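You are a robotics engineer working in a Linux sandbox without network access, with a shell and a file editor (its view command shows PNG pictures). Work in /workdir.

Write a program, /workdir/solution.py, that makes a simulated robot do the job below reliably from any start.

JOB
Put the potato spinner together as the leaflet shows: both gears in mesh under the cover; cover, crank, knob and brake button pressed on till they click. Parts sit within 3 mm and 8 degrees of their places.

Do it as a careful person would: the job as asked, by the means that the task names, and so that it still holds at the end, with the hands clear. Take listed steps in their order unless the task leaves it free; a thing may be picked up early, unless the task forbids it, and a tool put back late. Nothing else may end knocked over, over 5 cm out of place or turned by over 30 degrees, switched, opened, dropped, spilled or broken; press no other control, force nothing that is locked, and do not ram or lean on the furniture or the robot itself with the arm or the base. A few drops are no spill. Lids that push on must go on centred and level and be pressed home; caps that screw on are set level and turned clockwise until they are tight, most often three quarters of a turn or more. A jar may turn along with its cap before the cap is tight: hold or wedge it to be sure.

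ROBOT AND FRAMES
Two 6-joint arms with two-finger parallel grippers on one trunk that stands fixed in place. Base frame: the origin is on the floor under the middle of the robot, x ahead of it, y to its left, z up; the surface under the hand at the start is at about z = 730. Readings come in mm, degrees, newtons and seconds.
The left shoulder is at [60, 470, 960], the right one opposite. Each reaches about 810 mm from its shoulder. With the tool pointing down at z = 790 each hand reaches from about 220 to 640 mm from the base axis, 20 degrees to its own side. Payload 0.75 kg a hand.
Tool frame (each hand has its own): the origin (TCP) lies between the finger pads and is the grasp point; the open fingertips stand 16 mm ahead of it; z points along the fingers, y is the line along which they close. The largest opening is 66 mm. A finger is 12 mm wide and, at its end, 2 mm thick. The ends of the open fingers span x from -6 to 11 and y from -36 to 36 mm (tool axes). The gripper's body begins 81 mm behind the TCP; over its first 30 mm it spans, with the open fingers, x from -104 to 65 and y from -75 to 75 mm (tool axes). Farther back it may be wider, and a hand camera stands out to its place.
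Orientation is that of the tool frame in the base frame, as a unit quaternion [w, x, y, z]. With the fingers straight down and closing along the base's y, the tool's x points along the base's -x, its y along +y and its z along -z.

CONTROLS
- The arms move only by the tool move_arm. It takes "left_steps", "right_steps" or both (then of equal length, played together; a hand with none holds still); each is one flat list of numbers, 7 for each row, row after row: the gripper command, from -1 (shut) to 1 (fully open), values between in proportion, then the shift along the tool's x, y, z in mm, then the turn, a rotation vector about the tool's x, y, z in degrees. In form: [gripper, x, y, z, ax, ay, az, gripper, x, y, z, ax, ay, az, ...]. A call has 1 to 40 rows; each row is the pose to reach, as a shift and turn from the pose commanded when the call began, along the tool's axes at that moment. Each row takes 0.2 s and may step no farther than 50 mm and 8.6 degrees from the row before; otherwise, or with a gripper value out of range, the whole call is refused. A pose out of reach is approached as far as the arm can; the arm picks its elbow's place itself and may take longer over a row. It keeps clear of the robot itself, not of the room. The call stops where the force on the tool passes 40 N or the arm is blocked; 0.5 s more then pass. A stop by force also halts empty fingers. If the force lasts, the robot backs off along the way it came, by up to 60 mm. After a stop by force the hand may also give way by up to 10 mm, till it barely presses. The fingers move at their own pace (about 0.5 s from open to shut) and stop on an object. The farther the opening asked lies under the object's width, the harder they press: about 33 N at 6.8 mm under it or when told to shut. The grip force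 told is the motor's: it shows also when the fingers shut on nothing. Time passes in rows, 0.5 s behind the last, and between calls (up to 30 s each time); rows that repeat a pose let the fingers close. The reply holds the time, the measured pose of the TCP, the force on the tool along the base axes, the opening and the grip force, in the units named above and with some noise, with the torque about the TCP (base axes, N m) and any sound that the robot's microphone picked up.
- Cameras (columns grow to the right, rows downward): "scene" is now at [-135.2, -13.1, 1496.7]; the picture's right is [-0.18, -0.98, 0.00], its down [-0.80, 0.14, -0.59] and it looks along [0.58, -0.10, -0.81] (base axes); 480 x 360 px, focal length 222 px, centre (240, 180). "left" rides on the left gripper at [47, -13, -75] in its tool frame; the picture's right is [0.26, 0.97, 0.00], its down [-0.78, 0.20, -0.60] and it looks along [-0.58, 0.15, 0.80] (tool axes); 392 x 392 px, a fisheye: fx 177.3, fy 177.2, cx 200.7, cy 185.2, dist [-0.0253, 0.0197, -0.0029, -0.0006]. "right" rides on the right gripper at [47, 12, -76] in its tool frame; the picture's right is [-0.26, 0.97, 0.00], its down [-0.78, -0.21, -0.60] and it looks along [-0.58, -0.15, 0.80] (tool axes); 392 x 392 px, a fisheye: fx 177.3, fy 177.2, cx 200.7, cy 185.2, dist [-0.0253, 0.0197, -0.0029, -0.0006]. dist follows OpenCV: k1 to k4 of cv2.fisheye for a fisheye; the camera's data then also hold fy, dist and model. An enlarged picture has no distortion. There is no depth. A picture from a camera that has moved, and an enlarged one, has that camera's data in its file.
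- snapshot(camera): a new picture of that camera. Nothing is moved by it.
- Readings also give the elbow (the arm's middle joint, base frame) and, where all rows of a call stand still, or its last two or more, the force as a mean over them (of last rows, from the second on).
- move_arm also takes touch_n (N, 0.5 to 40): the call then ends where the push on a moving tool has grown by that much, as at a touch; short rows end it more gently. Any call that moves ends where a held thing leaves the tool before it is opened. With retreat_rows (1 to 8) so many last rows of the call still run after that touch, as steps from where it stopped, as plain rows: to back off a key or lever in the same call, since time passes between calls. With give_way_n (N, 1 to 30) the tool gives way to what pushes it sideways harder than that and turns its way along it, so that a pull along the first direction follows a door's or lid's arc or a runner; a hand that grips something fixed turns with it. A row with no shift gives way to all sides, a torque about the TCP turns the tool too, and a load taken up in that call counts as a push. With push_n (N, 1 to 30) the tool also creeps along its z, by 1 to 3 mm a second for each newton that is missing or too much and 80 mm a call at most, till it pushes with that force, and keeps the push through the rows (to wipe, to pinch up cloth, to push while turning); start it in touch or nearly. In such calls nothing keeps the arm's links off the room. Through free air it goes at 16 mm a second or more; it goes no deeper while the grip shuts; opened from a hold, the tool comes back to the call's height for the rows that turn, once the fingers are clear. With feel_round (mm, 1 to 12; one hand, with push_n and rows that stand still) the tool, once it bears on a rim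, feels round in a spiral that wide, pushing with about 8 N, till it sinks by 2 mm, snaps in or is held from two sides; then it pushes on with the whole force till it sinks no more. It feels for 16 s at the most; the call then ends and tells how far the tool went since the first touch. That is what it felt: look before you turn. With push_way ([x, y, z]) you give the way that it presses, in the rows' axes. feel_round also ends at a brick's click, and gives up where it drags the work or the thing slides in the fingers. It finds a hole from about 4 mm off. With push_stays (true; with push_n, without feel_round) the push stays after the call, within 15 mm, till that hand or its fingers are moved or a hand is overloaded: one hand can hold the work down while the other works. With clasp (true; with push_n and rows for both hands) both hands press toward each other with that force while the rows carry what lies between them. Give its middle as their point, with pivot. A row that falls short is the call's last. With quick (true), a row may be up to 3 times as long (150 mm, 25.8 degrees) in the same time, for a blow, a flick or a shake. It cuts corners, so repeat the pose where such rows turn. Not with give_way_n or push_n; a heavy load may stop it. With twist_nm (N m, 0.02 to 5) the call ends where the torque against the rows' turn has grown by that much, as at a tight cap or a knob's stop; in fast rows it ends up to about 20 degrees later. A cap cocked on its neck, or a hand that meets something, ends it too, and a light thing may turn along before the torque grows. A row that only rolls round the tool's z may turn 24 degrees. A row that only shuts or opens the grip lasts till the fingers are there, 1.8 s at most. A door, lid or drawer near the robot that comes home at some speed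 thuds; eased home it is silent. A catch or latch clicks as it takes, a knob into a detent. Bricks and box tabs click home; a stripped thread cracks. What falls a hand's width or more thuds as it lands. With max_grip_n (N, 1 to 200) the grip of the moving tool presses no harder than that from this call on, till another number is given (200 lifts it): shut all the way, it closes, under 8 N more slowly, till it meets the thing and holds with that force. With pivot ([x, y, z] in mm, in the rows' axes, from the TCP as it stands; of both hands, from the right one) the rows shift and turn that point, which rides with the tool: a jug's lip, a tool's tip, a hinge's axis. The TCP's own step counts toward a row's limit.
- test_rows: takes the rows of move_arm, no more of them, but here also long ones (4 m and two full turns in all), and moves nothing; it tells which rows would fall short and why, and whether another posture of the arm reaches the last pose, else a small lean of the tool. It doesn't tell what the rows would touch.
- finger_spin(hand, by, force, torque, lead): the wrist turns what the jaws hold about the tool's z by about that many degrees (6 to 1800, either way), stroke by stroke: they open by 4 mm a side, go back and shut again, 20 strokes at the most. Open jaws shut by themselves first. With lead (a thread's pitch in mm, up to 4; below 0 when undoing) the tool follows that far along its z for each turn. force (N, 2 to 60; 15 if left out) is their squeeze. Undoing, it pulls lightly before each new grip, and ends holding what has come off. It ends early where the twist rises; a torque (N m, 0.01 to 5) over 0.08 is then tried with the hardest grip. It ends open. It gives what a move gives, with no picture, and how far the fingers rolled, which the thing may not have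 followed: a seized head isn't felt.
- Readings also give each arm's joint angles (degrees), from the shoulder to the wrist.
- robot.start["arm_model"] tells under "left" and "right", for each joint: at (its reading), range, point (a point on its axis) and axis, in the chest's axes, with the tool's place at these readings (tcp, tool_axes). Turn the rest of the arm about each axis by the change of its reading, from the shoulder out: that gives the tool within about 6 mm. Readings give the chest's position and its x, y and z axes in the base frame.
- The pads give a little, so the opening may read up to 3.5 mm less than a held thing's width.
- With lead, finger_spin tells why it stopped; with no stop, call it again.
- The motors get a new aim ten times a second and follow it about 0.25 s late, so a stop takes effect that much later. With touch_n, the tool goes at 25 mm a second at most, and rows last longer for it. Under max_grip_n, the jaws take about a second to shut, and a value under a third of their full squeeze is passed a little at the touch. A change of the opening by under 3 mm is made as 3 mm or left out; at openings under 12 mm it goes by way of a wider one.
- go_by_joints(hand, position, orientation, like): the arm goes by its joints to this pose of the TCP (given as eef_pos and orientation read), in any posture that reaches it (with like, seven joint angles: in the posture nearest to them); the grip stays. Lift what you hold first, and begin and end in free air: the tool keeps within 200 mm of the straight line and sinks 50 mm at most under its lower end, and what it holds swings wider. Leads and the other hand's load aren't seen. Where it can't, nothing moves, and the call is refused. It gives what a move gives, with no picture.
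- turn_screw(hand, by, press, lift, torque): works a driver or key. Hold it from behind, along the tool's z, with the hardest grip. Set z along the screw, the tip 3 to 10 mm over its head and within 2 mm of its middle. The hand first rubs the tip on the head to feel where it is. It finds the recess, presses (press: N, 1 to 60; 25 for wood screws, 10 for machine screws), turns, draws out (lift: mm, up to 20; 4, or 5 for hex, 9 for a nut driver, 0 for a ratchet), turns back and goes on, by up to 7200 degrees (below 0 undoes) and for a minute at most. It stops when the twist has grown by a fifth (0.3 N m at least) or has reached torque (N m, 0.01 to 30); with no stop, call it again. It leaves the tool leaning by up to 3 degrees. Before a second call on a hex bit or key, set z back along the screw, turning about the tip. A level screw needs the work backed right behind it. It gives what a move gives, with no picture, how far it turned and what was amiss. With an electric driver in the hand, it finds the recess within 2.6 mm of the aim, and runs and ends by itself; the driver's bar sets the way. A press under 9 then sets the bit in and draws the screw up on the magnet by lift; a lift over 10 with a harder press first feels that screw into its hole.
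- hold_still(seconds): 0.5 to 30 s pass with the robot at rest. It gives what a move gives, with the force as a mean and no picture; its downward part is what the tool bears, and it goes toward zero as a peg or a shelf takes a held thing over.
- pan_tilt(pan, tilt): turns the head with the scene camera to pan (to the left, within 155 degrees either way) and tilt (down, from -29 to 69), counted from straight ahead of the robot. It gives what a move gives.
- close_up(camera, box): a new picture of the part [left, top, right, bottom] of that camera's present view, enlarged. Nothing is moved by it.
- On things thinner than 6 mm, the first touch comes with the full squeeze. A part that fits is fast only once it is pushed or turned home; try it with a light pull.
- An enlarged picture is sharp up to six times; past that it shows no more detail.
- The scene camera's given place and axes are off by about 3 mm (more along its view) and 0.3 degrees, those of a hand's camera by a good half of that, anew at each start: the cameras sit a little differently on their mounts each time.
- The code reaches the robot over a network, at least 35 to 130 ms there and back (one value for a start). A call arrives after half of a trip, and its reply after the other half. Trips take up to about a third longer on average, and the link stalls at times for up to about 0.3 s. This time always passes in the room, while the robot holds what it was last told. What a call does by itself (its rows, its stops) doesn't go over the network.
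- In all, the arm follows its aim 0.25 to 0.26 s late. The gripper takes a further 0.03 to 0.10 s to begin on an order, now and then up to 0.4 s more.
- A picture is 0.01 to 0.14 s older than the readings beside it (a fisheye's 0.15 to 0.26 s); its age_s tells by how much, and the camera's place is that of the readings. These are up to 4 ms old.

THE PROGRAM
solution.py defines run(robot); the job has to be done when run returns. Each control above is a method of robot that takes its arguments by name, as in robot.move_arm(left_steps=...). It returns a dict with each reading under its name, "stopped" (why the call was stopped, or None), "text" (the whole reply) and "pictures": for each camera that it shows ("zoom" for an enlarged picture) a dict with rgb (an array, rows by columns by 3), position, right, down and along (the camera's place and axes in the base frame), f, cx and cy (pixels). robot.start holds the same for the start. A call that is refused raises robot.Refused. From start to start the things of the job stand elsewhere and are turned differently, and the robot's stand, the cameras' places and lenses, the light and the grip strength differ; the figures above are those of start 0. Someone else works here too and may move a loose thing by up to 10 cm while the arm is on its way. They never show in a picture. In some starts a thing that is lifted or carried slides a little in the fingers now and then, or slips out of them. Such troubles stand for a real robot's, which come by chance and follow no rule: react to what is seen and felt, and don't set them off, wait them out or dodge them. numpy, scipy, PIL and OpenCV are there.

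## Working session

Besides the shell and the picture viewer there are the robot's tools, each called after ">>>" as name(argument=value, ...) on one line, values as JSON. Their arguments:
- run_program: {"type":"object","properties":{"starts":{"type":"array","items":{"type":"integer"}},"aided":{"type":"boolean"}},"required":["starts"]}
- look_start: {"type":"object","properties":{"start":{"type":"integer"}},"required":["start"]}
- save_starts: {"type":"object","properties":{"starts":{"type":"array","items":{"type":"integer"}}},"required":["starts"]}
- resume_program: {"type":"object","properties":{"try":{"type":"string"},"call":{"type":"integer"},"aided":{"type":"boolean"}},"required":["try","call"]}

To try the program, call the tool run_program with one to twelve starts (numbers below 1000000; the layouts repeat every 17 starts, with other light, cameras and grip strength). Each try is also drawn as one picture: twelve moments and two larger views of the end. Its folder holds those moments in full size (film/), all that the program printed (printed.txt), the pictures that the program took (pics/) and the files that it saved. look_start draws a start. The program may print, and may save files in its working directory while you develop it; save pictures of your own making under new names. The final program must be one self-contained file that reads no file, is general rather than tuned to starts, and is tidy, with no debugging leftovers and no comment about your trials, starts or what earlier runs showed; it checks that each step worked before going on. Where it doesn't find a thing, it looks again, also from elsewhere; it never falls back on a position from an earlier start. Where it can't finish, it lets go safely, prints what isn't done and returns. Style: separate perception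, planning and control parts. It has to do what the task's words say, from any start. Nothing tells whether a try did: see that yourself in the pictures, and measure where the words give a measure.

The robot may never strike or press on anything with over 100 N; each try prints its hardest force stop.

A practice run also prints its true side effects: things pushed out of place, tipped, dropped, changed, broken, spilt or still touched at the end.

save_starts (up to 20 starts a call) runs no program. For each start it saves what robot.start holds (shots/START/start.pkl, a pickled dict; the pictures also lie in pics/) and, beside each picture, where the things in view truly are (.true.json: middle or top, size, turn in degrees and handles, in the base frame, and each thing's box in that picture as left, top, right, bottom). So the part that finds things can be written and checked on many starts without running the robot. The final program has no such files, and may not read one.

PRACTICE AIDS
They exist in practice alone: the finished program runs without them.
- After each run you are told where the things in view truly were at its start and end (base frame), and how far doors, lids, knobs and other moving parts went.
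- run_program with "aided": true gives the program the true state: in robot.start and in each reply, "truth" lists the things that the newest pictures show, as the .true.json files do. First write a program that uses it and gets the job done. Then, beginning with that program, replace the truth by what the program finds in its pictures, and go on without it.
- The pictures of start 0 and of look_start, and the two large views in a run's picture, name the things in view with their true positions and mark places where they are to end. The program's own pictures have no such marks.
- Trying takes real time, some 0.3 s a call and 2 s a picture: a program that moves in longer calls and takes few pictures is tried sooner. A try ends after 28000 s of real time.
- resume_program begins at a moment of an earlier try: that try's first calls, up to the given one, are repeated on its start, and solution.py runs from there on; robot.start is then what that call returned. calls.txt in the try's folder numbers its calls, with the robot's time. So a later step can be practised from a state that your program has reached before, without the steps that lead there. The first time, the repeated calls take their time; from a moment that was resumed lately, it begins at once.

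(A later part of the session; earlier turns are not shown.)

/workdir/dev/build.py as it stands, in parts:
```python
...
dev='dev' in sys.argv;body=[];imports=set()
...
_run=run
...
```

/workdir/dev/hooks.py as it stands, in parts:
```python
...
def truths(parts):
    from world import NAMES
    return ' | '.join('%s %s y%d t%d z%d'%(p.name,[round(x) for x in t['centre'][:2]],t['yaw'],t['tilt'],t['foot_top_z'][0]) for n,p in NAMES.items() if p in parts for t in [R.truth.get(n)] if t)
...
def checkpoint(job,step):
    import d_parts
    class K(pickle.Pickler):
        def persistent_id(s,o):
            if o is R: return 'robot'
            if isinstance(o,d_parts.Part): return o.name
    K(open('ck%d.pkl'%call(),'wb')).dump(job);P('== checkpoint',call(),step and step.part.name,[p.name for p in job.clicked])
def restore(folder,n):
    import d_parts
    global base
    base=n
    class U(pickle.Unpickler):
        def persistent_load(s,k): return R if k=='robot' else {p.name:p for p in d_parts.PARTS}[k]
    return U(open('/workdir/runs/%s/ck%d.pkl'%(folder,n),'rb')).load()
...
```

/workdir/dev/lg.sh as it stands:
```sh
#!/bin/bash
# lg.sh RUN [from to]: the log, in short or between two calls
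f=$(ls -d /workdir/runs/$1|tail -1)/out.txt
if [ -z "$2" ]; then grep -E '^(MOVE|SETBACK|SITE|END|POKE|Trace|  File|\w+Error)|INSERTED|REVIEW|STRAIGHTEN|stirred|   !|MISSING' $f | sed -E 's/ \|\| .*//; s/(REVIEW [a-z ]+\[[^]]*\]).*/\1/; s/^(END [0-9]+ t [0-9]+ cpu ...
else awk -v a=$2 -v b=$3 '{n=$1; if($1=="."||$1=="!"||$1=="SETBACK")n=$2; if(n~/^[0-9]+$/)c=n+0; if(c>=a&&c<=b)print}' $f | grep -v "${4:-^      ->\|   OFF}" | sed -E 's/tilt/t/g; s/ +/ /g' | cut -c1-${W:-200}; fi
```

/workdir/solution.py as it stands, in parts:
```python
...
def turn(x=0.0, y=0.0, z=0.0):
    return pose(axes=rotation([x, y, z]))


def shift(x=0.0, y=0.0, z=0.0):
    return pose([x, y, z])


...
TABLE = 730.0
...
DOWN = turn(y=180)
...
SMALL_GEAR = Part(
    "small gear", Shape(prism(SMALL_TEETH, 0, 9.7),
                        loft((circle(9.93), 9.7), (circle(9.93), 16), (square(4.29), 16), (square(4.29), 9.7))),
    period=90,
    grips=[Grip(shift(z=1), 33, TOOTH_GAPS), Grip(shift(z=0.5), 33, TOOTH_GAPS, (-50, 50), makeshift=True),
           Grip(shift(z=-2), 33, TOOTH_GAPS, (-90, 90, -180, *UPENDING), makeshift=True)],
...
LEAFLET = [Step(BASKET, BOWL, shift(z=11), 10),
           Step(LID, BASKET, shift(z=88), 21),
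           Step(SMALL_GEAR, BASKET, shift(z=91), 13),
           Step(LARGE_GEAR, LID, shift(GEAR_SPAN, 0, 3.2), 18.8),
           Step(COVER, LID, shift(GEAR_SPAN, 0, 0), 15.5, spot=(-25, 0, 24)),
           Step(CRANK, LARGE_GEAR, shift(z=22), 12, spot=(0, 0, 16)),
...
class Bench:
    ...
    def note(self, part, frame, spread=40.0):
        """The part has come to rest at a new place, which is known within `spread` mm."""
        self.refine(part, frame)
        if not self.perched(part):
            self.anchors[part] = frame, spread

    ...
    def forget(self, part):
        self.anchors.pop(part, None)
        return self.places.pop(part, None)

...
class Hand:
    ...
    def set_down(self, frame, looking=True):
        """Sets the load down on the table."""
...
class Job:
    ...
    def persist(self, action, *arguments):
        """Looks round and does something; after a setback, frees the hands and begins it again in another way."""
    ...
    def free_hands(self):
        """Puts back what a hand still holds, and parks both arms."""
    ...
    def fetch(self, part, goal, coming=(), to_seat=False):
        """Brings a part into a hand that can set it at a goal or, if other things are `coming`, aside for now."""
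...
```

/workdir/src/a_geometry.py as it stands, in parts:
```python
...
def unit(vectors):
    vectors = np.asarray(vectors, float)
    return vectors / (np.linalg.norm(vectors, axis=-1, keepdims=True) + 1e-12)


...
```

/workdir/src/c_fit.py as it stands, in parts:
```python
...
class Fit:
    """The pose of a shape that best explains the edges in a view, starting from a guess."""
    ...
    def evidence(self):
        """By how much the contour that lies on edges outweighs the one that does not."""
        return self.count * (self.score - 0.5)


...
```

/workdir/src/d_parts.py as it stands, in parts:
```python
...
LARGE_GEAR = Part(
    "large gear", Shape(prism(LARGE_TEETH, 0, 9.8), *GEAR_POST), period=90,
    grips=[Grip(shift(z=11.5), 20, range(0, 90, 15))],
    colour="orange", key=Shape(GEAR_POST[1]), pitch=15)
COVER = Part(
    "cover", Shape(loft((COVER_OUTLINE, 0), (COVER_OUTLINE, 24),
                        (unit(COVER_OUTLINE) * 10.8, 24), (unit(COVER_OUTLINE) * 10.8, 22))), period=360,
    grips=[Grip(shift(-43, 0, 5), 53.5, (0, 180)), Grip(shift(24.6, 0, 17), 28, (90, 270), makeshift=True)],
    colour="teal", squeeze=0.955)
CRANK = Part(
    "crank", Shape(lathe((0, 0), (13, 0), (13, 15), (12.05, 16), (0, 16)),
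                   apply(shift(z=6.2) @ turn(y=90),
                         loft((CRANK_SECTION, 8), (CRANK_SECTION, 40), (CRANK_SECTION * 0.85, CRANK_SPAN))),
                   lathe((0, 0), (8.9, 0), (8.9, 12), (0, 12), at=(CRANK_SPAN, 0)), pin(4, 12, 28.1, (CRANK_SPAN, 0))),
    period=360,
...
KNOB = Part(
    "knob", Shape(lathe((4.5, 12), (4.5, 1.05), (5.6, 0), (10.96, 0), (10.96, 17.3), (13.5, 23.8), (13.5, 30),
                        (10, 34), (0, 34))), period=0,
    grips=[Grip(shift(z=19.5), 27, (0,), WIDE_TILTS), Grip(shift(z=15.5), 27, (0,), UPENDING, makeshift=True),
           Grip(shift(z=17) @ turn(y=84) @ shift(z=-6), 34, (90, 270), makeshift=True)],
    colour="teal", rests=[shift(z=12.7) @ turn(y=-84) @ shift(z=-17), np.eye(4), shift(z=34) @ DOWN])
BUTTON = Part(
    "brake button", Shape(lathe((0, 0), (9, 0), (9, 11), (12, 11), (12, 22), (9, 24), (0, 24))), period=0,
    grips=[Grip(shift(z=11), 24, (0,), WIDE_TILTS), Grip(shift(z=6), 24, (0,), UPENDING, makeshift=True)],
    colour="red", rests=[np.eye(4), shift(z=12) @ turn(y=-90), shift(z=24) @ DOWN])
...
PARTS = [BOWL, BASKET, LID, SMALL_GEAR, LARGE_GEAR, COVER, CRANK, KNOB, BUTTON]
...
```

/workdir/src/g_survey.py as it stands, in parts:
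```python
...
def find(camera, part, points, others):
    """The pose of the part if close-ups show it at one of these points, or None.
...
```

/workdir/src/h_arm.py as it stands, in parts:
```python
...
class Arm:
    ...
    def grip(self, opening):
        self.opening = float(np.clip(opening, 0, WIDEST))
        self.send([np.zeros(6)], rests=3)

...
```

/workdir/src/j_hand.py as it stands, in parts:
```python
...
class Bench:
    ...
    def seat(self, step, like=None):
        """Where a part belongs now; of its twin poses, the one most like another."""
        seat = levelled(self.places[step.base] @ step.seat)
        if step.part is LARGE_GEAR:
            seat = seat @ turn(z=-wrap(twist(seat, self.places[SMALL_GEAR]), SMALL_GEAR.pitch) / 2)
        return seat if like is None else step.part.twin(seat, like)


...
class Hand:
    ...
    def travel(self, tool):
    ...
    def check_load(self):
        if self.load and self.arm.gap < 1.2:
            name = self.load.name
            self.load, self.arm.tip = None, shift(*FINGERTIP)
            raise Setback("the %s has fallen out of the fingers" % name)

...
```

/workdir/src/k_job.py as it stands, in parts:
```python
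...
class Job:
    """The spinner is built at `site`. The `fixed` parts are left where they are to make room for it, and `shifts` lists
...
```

```bash
cd /workdir; r=$(ls runs | tail -1); echo $r; W=170 dev/lg.sh $r 0 2000 '^      ->\|   OFF\|      \. \|key' | cut -c1-170 | head -90
```

```text
043_start114
322 LOOK v1 t 424 cpu 1
MOVE small gear left stop w33 10.5 [253.1 98.9 750.1] t [-19.5 -31.4] yaw -121.5 > [490. 83.1 754.8] t [ 0. -43.9] yaw 90.0
324 l sight small gear v2 score 0.77 n 765 share 1.00 [253. 90.9 731.7] t [ 0.3 -0.2] yaw 14.6 d [ 4.2 -1. -2.3 0.3 0.1 1.2]
333 l sight small gear v3 score 0.10 n 1053 share 1.00 [246.1 99.9 731.3] t [ 0.2 -0.1] yaw 14.6 d [-6.8 8.8 0. -0.1 -0. 0.1]
SETBACK 333 the small gear is not where it was || bowl [373, -35] y-91 t0 z730 | basket [374, -35] y69 t0 z740 | lid [375, -34] y160 t0 z816 | small gear [264, 150] y16 t
340 LOOK v4 t 450 cpu 4
341 scene recognise small gear v5 score 0.82 n 242 share 1.00 [266. 153. 730.4] t [ 0.1 -0.1] yaw 16.1
341 scene recognise small gear v6 score 0.79 n 179 share 1.00 [263.5 152. 745. ] t [0.1 0.1] yaw -104.0
341 scene recognise small gear v7 score 0.59 n 221 share 1.00 [259.8 143.9 746.5] t [-23.9 52.1] yaw 25.6
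341 scene recognise small gear v8 score 0.60 n 220 share 1.00 [259.5 143.9 746.6] t [-23.7 52.2] yaw 24.6
341 scene recognise small gear v9 score 0.59 n 220 share 1.00 [259.4 143.8 746.9] t [-24. 52.] yaw 24.8
MOVE small gear left stop w33 7.0 [270. 160.2 746.1] t [-17.8 -32.2] yaw -118.9 > [490. 83.1 754.8] t [ 0. -43.9] yaw 90.0
343 l sight small gear v10 score 0.81 n 811 share 1.00 [265.9 150.1 731.3] t [-0.1 0.1] yaw 17.4 d [-0.2 -2.9 1.3 -0.1 -0.1 1.3]
352 l sight small gear v11 score 0.80 n 1072 share 1.00 [265.6 150.6 730.6] t [-0.2 -0.1] yaw 17.3 d [-0.2 0. -0.4 0.1 -0.1 -0.1]
 down [-0.3 0.9 -0.3 0.3 0.2 -0.3] [ 2. -1. 2.]
 gap 31.7
368 l held small gear v12 score 0.78 n 952 [265.3 150.2 753.6] t [-0.1 0. ] yaw 17.2 d [ 1.2 -0.2 -0.1 -0.1 0. 0.1] gap 31.7
372 l held small gear v13 score 0.77 n 952 [486.9 64.3 782.1] t [ 0.2 57.3] yaw 179.7 d [ 0.2 -0.4 0.4 0. 0.1 -0.1] gap 31.7
 ! PUT small gear [488, 68] y179 t90 z722
397 LOOK v14 t 522 cpu 9
MOVE small gear left stop w33 inf [487.2 82.6 753.7] t [ 18.3 -43.9] yaw 59.0 > [483.3 68.5 729.9] t [35.6 -9.5] yaw -15.0
400 l sight small gear v15 score 0.78 n 611 share 1.00 [491.7 65.3 746.7] t [-0.2 57.3] yaw 179.9 d [ 0.4 -1.1 0.1 -0.3 0. 0.4]
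SETBACK 404 a move was refused: steps must be a list of 7 to 280 entries || bowl [373, -35] y-91 t0 z730 | basket [374, -35] y69 t0 z740 | lid [375, -34] y160 t0 z816 | s
413 LOOK v16 t 548 cpu 11
MOVE small gear left stop w33 inf [487.3 81.9 753.5] t [ 18.6 -43.9] yaw 59.3 > [483.5 67.8 729.9] t [35.6 -9.5] yaw -15.0
416 l sight small gear v17 score 0.79 n 693 share 1.00 [491.8 65.8 746.8] t [-0.2 57.3] yaw 180.0 d [ 0.3 0.1 0.3 -0. -0. -0. ]
SETBACK 420 a move was refused: steps must be a list of 7 to 280 entries || bowl [373, -35] y-91 t0 z730 | basket [374, -35] y69 t0 z740 | lid [375, -34] y160 t0 z816 | s
430 LOOK v18 t 575 cpu 13
MOVE small gear left stop w33 inf [487.5 82.2 753.7] t [ 18.6 -43.9] yaw 59.3 > [483.8 68.2 729.9] t [35.6 -9.5] yaw -15.0
433 l sight small gear v19 score 0.79 n 656 share 1.00 [491.4 66.2 746.9] t [-0.3 57.3] yaw -180.0 d [-0.3 0.2 0.3 -0.1 -0. 0.1]
SETBACK 437 a move was refused: steps must be a list of 7 to 280 entries || bowl [373, -35] y-91 t0 z730 | basket [374, -35] y69 t0 z740 | lid [375, -34] y160 t0 z816 | s
446 LOOK v20 t 602 cpu 16
MOVE small gear left stop w33 inf [487.1 82.6 753.9] t [ 18.6 -43.9] yaw 59.3 > [483.3 68.6 729.9] t [35.6 -9.5] yaw -15.0
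449 l sight small gear v21 score 0.78 n 649 share 1.00 [491.3 66.5 746.6] t [-0.2 57.3] yaw -179.9 d [ 0.1 0.1 -0.2 0. 0. -0. ]
SETBACK 452 a move was refused: steps must be a list of 7 to 280 entries || bowl [373, -35] y-91 t0 z730 | basket [374, -35] y69 t0 z740 | lid [375, -34] y160 t0 z816 | s
462 LOOK v22 t 628 cpu 18
MOVE small gear left stop w33 inf [487.1 82.8 753.6] t [ 18.6 -43.9] yaw 59.4 > [483.3 68.8 729.9] t [35.6 -9.5] yaw -15.0
465 l sight small gear v23 score 0.78 n 654 share 1.00 [491.3 66.4 746.2] t [-0.1 57.3] yaw -180.0 d [ 0. -0.2 -0.4 0.1 -0.1 -0.1]
SETBACK 468 a move was refused: steps must be a list of 7 to 280 entries || bowl [373, -35] y-91 t0 z730 | basket [374, -35] y69 t0 z740 | lid [375, -34] y160 t0 z816 | s
477 LOOK v24 t 653 cpu 20
MOVE small gear left stop w33 inf [487.1 82.5 753.3] t [ 18.6 -43.9] yaw 59.2 > [483.3 68.5 729.9] t [35.6 -9.5] yaw -15.0
480 l sight small gear v25 score 0.79 n 642 share 1.00 [491.4 66.4 745.9] t [-0.2 57.3] yaw -179.9 d [ 0.1 -0. -0.4 -0.1 0.1 0.1]
SETBACK 483 a move was refused: steps must be a list of 7 to 280 entries || bowl [373, -35] y-91 t0 z730 | basket [374, -35] y69 t0 z740 | lid [375, -34] y160 t0 z816 | s
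493 LOOK v26 t 679 cpu 23
MOVE small gear left stop w33 inf [487.2 82.5 753. ] t [ 18.6 -43.9] yaw 59.4 > [483.4 68.4 729.9] t [35.6 -9.5] yaw -15.0
496 l sight small gear v27 score 0.79 n 673 share 1.00 [491.3 66.3 746.5] t [-0.3 57.3] yaw -179.9 d [-0.1 0. 0.5 -0. -0. 0.1]
SETBACK 501 a move was refused: steps must be a list of 7 to 280 entries || bowl [373, -35] y-91 t0 z730 | basket [374, -35] y69 t0 z740 | lid [375, -34] y160 t0 z816 | s
510 LOOK v28 t 707 cpu 25
MOVE small gear left stop w33 inf [487.1 82.5 753.5] t [ 18.6 -43.9] yaw 59.4 > [483.3 68.5 729.9] t [35.6 -9.5] yaw -15.0
513 l sight small gear v29 score 0.79 n 662 share 1.00 [491.7 66.4 746.6] t [-0.1 57.3] yaw -180.0 d [ 0.4 0. 0.1 0.2 -0.2 -0.2]
SETBACK 517 a move was refused: steps must be a list of 7 to 280 entries || bowl [373, -35] y-91 t0 z730 | basket [374, -35] y69 t0 z740 | lid [375, -34] y160 t0 z816 | s
Traceback (most recent call last):
 File "solution.py", line 2067, in run
 try:exec(open('/workdir/dev/s_flip.py').read(),globals())
 ~~~~^^^^^^^^^^^^^^^^^^^^^^^^^^^^^^^^^^^^^^^^^^^^^^^^^
 File "<string>", line 13, in <module>
 File "solution.py", line 1736, in persist
 raise Stuck(reason)
whole.Stuck: a move was refused: steps must be a list of 7 to 280 entries

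END 517 t 720 cpu 27 MB 261 bowl [373, -35] y-91 t0 z730 | basket [374, -35] y69 t0 z740 | lid [375, -34] y160 t0 z816 | small gear [488, 68] y179 t90 z722 | large gear [
```

```bash
cd /workdir; ls runs | tail -3; head -c 300 solution.py; echo; diff -rq src src_041 | grep -v pycache; cat > dev/s_flip.py <<'E'
job=dev.restore('037_start114',320);job.shifts=[];job.straight=False
b=job.bench;part=SMALL_GEAR
was=[g.makeshift for g in part.grips];_stops=free_stops
for g in part.grips:g.makeshift=False
free_stops=lambda L,rel,p,fr,n:_stops(L,rel,p,DOWN,n+6)
def put():
    hand,goal=job.fetch(part,lambda:shift(300,170,TABLE)@turn(z=15)@part.rests[1]);hand.set_down(goal);dev.note('   ! PUT',dev.truths([part]))
job.persist(put)
free_stops=_stops
for g,w in zip(part.grips,was):g.makeshift=w
job.free_hands();b.forget(part);dev.checkpoint(job,None)
job.persist(job.fit,LEAFLET[2]);job.free_hands()
E
sed -i 's/shift(300,170,TABLE)/shift(480,130,TABLE)/' dev/s_flip.py; python dev/build.py dev dev/s_flip.py
```

```text
042_start210
042_start211
043_start114
import os;os.environ["OMP_NUM_THREADS"]=os.environ["OPENBLAS_NUM_THREADS"]="1"
"""Puts the potato spinner together as its leaflet shows.

The head camera finds the parts, and models of their shapes are fitted to close-ups from the hands' cameras.
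The bowl is set where both arms reach it; then each p
Files src/a_geometry.py and src_041/a_geometry.py differ
Files src/c_fit.py and src_041/c_fit.py differ
Files src/d_parts.py and src_041/d_parts.py differ
Files src/e_linkage.py and src_041/e_linkage.py differ
Files src/f_space.py and src_041/f_space.py differ
Files src/g_sight.py and src_041/g_sight.py differ
Files src/g_survey.py and src_041/g_survey.py differ
Files src/h_arm.py and src_041/h_arm.py differ
Files src/header.txt and src_041/header.txt differ
Files src/i_plan.py and src_041/i_plan.py differ
Files src/j_hand.py and src_041/j_hand.py differ
Files src/k_job.py and src_041/k_job.py differ
```

>>> resume_program(try="037_start114", call=320, aided=true)

```text
start 114: the program ran to its end; ended at 862 s after 347 calls; force stops 0; side effects: none; picture: runs/044_start114/film.png
truly, at the start (base frame, mm): spinner bowl middle [494.0, 43.0, 777.0], turned -16.0 degrees; spinner basket middle [541.0, 292.0, 782.0], turned -173.0 degrees; spinner lid middle [547.0, -232.0, 749.0], turned -11.0 degrees; small gear middle [250.0, 91.0, 738.0], turned 13.0 degrees; large gear middle [273.0, 229.0, 747.0], turned -75.0 degrees; gear cover middle [280.0, 346.0, 742.0], turned -150.0 degrees; spinner crank middle [316.0, -205.0, 744.0], turned 37.0 degrees; crank knob middle [316.0, 7.0, 743.0], turned -144.0 degrees; brake button middle [306.0, 114.0, 742.0], turned 27.0 degrees; yellow silk gerbera middle [385.0, -462.0, 759.0], turned 106.0 degrees; yellow silk gerbera middle [495.0, -462.0, 759.0], turned 106.0 degrees; wooden flower rest middle [440.0, -492.0, 746.0], turned -90.0 degrees
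truly, at the end (base frame, mm): spinner bowl middle [373.0, -35.0, 777.0], turned -91.0 degrees; spinner basket middle [374.0, -35.0, 793.0], turned 69.0 degrees; spinner lid middle [375.0, -35.0, 835.0], turned 160.0 degrees; small gear middle [374.0, -35.0, 840.0], turned 163.0 degrees; large gear middle [273.0, 229.0, 747.0], turned -75.0 degrees; gear cover middle [280.0, 346.0, 742.0], turned -150.0 degrees; spinner crank middle [316.0, -205.0, 744.0], turned 37.0 degrees; crank knob middle [380.0, 237.0, 742.0], turned 122.0 degrees; brake button middle [306.0, 114.0, 742.0], turned 27.0 degrees; yellow silk gerbera middle [330.0, -522.0, 759.0], turned -74.0 degrees; yellow silk gerbera middle [385.0, -462.0, 759.0], turned 106.0 degrees; yellow silk gerbera middle [440.0, -522.0, 759.0], turned -74.0 degrees; wooden flower rest middle [440.0, -492.0, 746.0], turned -90.0 degrees; yellow silk gerbera middle [495.0, -462.0, 759.0], turned 106.0 degrees; yellow silk gerbera middle [550.0, -522.0, 759.0], turned -74.0 degrees; marble foot middle [450.0, -735.0, 745.0], turned 0.0 degrees
Setback: the small gear is not where it was.
```

```bash
cd /workdir; r=$(ls runs | tail -1); echo $r; W=150 dev/lg.sh $r 0 2000 '^      ->\|   OFF\|      \. \|key\|LOOK' | cut -c1-150 | head -80
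```

```text
044_start114
MOVE small gear left stop w33 20.9 [247.3 92. 751. ] t [-0.2 -0.1] yaw -1.6 > [476.1 148.9 747. ] t [ 0. -0.] yaw 135.0
325 l sight small gear v2 score 0.81 n 797 share 1.00 [254.6 89.1 731.8] t [-0.4 0.3] yaw 14.2 d [ 5.8 -2.8 -2.1 -0.2 -0.6 0.8]
335 l sight small gear v3 score 0.13 n 1051 share 1.00 [244.4 85.8 731.3] t [-0.5 0.9] yaw 13.2 d [-9.3 -3.8 -0.4 -0.6 -0.1 -1.1]
SETBACK 335 the small gear is not where it was || bowl [373, -35] y-91 t0 z730 | basket [374, -35] y69 t0 z740 | lid [375, -34] y160 t0 z816 | small g
345 scene recognise small gear v5 score 0.82 n 244 share 1.00 [265.9 153. 730.5] t [ 0.1 -0.1] yaw 16.1
345 scene recognise small gear v6 score 0.80 n 179 share 1.00 [263.4 152. 745.1] t [0.1 0.1] yaw -103.9
345 scene recognise small gear v7 score 0.62 n 197 share 1.00 [256.1 152.8 746.3] t [ 24.2 -51.9] yaw -157.3
345 scene recognise small gear v8 score 0.61 n 199 share 1.00 [255.9 152.7 746.5] t [ 24.3 -51.9] yaw -155.6
345 scene recognise small gear v9 score 0.61 n 199 share 1.00 [255.8 152.6 746.7] t [ 24.2 -51.9] yaw -155.2
MOVE small gear left stop w33 19.0 [266.4 153. 748.1] t [-9.9 -0.2] yaw 1.1 > [475.3 150.3 748.1] t [-7. -7.] yaw 45.0
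348 l sight small gear v10 score 0.80 n 792 share 1.00 [266.1 150. 731.4] t [-0.2 -0. ] yaw 17.6 d [ 0.2 -3. 1.4 0. -0.2 1.5]
356 l sight small gear v11 score 0.78 n 1087 share 1.00 [266.2 149.9 730.6] t [-0.3 -0.1] yaw 17.6 d [-0. -0.2 -0.7 0. -0.1 -0. ]
 down [ 0. -0.5 -0.8 -0.3 -0.4 -0.2] [-4. 4. 3.]
 gap 32.1
368 l held small gear v12 score 0.76 n 960 [267.3 150.4 753.6] t [-0.5 0.3] yaw 107.4 d [ 0.8 0.4 0.1 0. 0.1 -0.6] gap 32.1
370 l held small gear v13 score 0.75 n 948 [475.4 148.2 767.9] t [-0.3 0.1] yaw 150.0 d [-0.7 -0.2 -0.4 0.2 -0.1 -0.1] gap 32.1
MOVE small gear left stop w33 16.4 [476.1 158.6 746.1] t [ -9.3 -35.6] yaw -104.7 > [454.2 219.2 754.8] t [31. 31.] yaw -135.0
391 l sight small gear v14 score 0.81 n 792 share 1.00 [473.9 150.2 731.1] t [ 0.1 -0.1] yaw 150.1 d [-0.1 -0.4 1.1 0.1 0.1 -0.2]
400 l sight small gear v15 score 0.80 n 1045 share 1.00 [474. 150.6 729.7] t [-0. -0.2] yaw 150.0 d [ 0.1 -0.1 -1.1 0.1 -0. -0. ]
 down [-0.2 0.2 0. -0.1 -0.2 -0.3] [-6. 4. 3.]
 gap 31.9
414 l held small gear v16 score 0.79 n 921 [475.7 150.3 756.3] t [0.2 0.9] yaw 59.7 d [ 1.7 -0.8 0.6 -1.1 0.5 -0. ] gap 31.9
417 l held small gear v17 score 0.76 n 906 [468.9 232.4 787.5] t [-40. -41.] yaw -42.9 d [-0. 0.1 0.1 -0.1 0.2 -0. ] gap 31.9
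MOVE small gear left final w33 7.7 [467. 232.7 754. ] t [-26.1 -26. ] yaw -135.0 > [480. 137.5 748.4] t [ 0. -43.9] yaw 90.0
438 l sight small gear v18 score 0.73 n 699 share 1.00 [466.7 233.1 747.9] t [-40.6 -40.4] yaw -46.9 d [ 1.4 2.1 1.3 0.5 -0.2 -0.1]
447 l sight small gear v19 score 0.70 n 884 share 1.00 [467. 233.1 746.8] t [-40.6 -40.4] yaw -45.8 d [-0.1 -0. -0.9 -0.4 0. 0.1]
 down [-0.1 -0. -0.1 -0.3 -0. -0.1] [-8. 3. 3.]
 gap 32.1
461 l held small gear v20 score 0.74 n 770 [466.1 232.7 772.8] t [-40.2 -40.8] yaw -43.1 d [ 0.4 -0.9 1.7 -1.1 -0.1 0.6] gap 32.1
464 l held small gear v21 score 0.72 n 766 [484.1 128.6 789.1] t [ 0.5 -0.8] yaw 105.6 d [ 0.3 -0.9 0. -0.2 0. 0.4] gap 32.3
 ! PUT small gear [481, 121] y105 t180 z730
== checkpoint 488 None []
490 scene recognise small gear v23 score 0.68 n 212 share 1.00 [488.5 125.2 730.7] t [0. 0.1] yaw 14.5
490 scene recognise small gear v24 score 0.82 n 168 share 1.00 [483.6 124.2 746.4] t [0. 0.] yaw -105.5
490 scene recognise small gear v25 score 0.55 n 193 share 1.00 [468.7 127.7 746.7] t [ 7.6 -56.8] yaw -172.3
490 scene recognise small gear v26 score 0.56 n 192 share 1.00 [468.7 127.7 746.8] t [ 7.3 -56.8] yaw -172.6
490 scene recognise small gear v27 score 0.56 n 194 share 1.00 [468.7 127.8 746.6] t [ 7.7 -56.8] yaw -172.3
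MOVE small gear left stop w33 20.4 [483.7 132.4 747.8] t [ -0.3 -36.8] yaw -90.5 > [477.5 159.4 754.8] t [-11.4 -42.4] yaw 75.0
493 l sight small gear v28 score 0.80 n 486 share 1.00 [484.1 126.3 746.7] t [-0.2 0. ] yaw -104.2 d [0.5 2.2 0.7 0. 0.2 1.4]
501 l sight small gear v29 score 0.82 n 663 share 1.00 [483.8 126.4 745.9] t [-0.1 0.2] yaw -104.4 d [-0.1 0.2 -0.7 0.2 -0.1 -0.1]
 down [ 0.4 -0.9 1.9 -0.3 0. 0.1] [-4. 2. 2.]
 gap 32.1
520 l held small gear v30 score 0.83 n 579 [484.3 125.4 773.4] t [ 0.5 -0.4] yaw -14.9 d [-0.2 0.4 0.1 -0.2 0.1 -0.2] gap 32.1
524 l held small gear v31 score 0.82 n 577 [476.3 156.7 787. ] t [-14.4 -55.5] yaw 165.5 d [ 0.2 -0.3 0.4 -0. 0.1 0.4] gap 32.1
MOVE small gear left stop w33 10.7 [478.9 153.8 757.6] t [-0. 0.] yaw -104.7 > [475. 144.5 757.6] t [ 0. -0.] yaw 90.0
548 l sight small gear v32 score 0.78 n 763 share 1.00 [480.7 153.5 748.4] t [-14.4 -55.5] yaw 165.5 d [ 1.2 -2.7 1.8 7.5 29.2 0.2]
MOVE small gear left stop w33 10.4 [480.2 151. 759.3] t [-0.1 -0. ] yaw -104.5 > [475. 144.5 757.6] t [ 0. -0.] yaw 90.0
550 l sight small gear v33 score 0.78 n 761 share 1.00 [480.6 153. 748.1] t [-14.5 -55.4] yaw 165.4 d [-0.2 -0.4 -0.2 0.1 -0.1 -0.1]
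557 l sight small gear v34 score 0.75 n 1008 share 1.00 [480.7 153.2 747.2] t [-14.5 -55.4] yaw 165.4 d [ 0.1 0.2 -0.8 0.1 -0.1 -0. ]
 down [-0.2 0.2 -0.2 0.2 0.1 -0.2] [ 1. -1. 2.]
 gap 31.9
573 l held small gear v35 score 0.76 n 880 [482.2 152. 770.2] t [-14.4 -55.5] yaw -14.7 d [ 0.4 -0.2 -0.7 0.1 0.4 0. ] gap 31.9
576 l held small gear v36 score 0.76 n 876 [477.1 142.7 777.1] t [-0.7 57.3] yaw -179.9 d [-0. -1.2 -0.1 0.1 0.3 0.1] gap 31.9
MOVE small gear left final w33 5.9 [475.8 158.3 754.8] t [ 0. -43.9] yaw 90.0 > [367.4 -33.5 848.1] t [36.7 -3.3] yaw -5.2
597 l sight lid v37 score 0.75 n 610 share 0.76 [379.1 -33.5 825.7] t [-0.4 0.2] yaw 161.1 d [ 3.5 0.8 -3.3 -0.2 -0.4 1.3]
598 l sight basket v38 score 0.66 n 180 share 1.00 [379.8 -34.8 737.8] t [-0.2 0.6] yaw 160.8 d [-0.5 -1. -0.3 -0.5 0.2 -0.3]
601 l sight small gear v39 score 0.78 n 629 share 1.00 [476.8 141.7 746.9] t [ 0.3 57.3] yaw 178.2 d [ 1. -0.4 0.3 -0.4 -0.1 -0.3]
608 l sight small gear v40 score 0.78 n 1009 share 1.00 [476.4 142.2 745.9] t [ 0.2 57.3] yaw 178.6 d [-0.1 0. -0.8 0. 0.1 -0. ]
 down [-0.5 -0.1 0.3 0.1 0.5 -0.3] [ 1. -1. 0.]
 gap 32.1
625 l held small gear v41 score 0.77 n 930 [477.9 141.7 770.1] t [-0.1 57.3] yaw 178.5 d [ 0.4 -0.1 0.6 -0.1 -0.2 0.1] gap 32.1
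628 l held small gear v42 score 0.79 n 935 [381.8 -31.7 899.8] t [-0.6 0.1] yaw 161.1 d [-0.3 -0.5 0.5 0.1 -0.1 -0. ] gap 32.1
636 l sight lid v43 score 0.73 n 512 share 0.62 [379. -32.9 826.6] t [-0.1 0.3] yaw 161.0 d [-0.6 0.7 0.5 -0.2 0.3 -0.1]
637 l held small gear v44 score 0.79 n 929 [380.8 -33.3 853.3] t [-0.5 0.2] yaw 160.4 d [ 0.2 0. -0.2 0. 0.1 -0.1] gap 32.1
653 l held small gear v45 score 0.80 n 936 [380.6 -34.2 832.7] t [-0.2 0.4] yaw 160.6 d [-0.2 -0.2 0.1 0.1 0.5 0.1] gap 32.1
 INSERTED small gear [ 1.3 -1.4 2.8 -0.4 -0.2 -0.1]
664 l sight lid v46 score 0.73 n 394 share 0.98 [379.5 -32.9 826.4] t [0. 0.2] yaw 161.0 d [ 0.2 0. -0.5 0.1 0.2 -0. ]
665 l sight small gear v47 score 0.79 n 907 share 0.99 [379.1 -31.2 832.4] t [-0.1 -0.3] yaw 164.0 d [-0.4 1.7 3. 0.3 -0.3 3.4]
 REVIEW small gear [-0.4 1.7 3. 0.3 -0.3 3.4] bowl [373, -35] y-91 t0 z730 | basket [374, -35] y69 t0 z741 | lid [375, -35] y160 t0 z816 | small gear 
END 667 t 862 cpu 26 MB 260 bowl [373, -35] y-91 t0 z730 | basket [374, -35] y69 t0 z741 | lid [375, -35] y160 t0 z816 | small gear [374, -35] y163 t0
```

```bash
cd /workdir
cat > dev/s_lid.py <<'E'
import random
rng=random.Random(int(dev.R.start['left_eef_pos'][0]*100+dev.R.start['right_eef_pos'][1]*7))
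todo={p.name for p in PARTS[3:] if rng.random()<{CRANK:0.6,COVER:0.5,BUTTON:0.5,KNOB:0.4,LARGE_GEAR:0.4,SMALL_GEAR:0.4}[p]}
dev.note('   ! TODO',todo)
ins=Job.insert
def insert(self,hand,step,like):
    part=step.part
    if part.name in todo:
        todo.discard(part.name);arm=hand.arm;seat=self.bench.seat(step,like)
        d=seat[:2,3]-hand.source[:2,3];o=-unit(d)*rng.uniform(0,45)+[rng.uniform(-8,8),rng.uniform(-8,8)];h=step.entry+rng.uniform(25,55)
        hand.travel(shift(*o)@hand.goal(seat,h))
        arm.grip(arm.gap+10);arm.grip(0);dev.note('   ! DROPPED',part.name,o.round(),round(h))
        hand.check_load()
    ins(self,hand,step,like)
Job.insert=insert
ATTEMPTS=5
_run(dev.R)
E
python dev/build.py dev dev/s_lid.py
```

```text
(no output)
```

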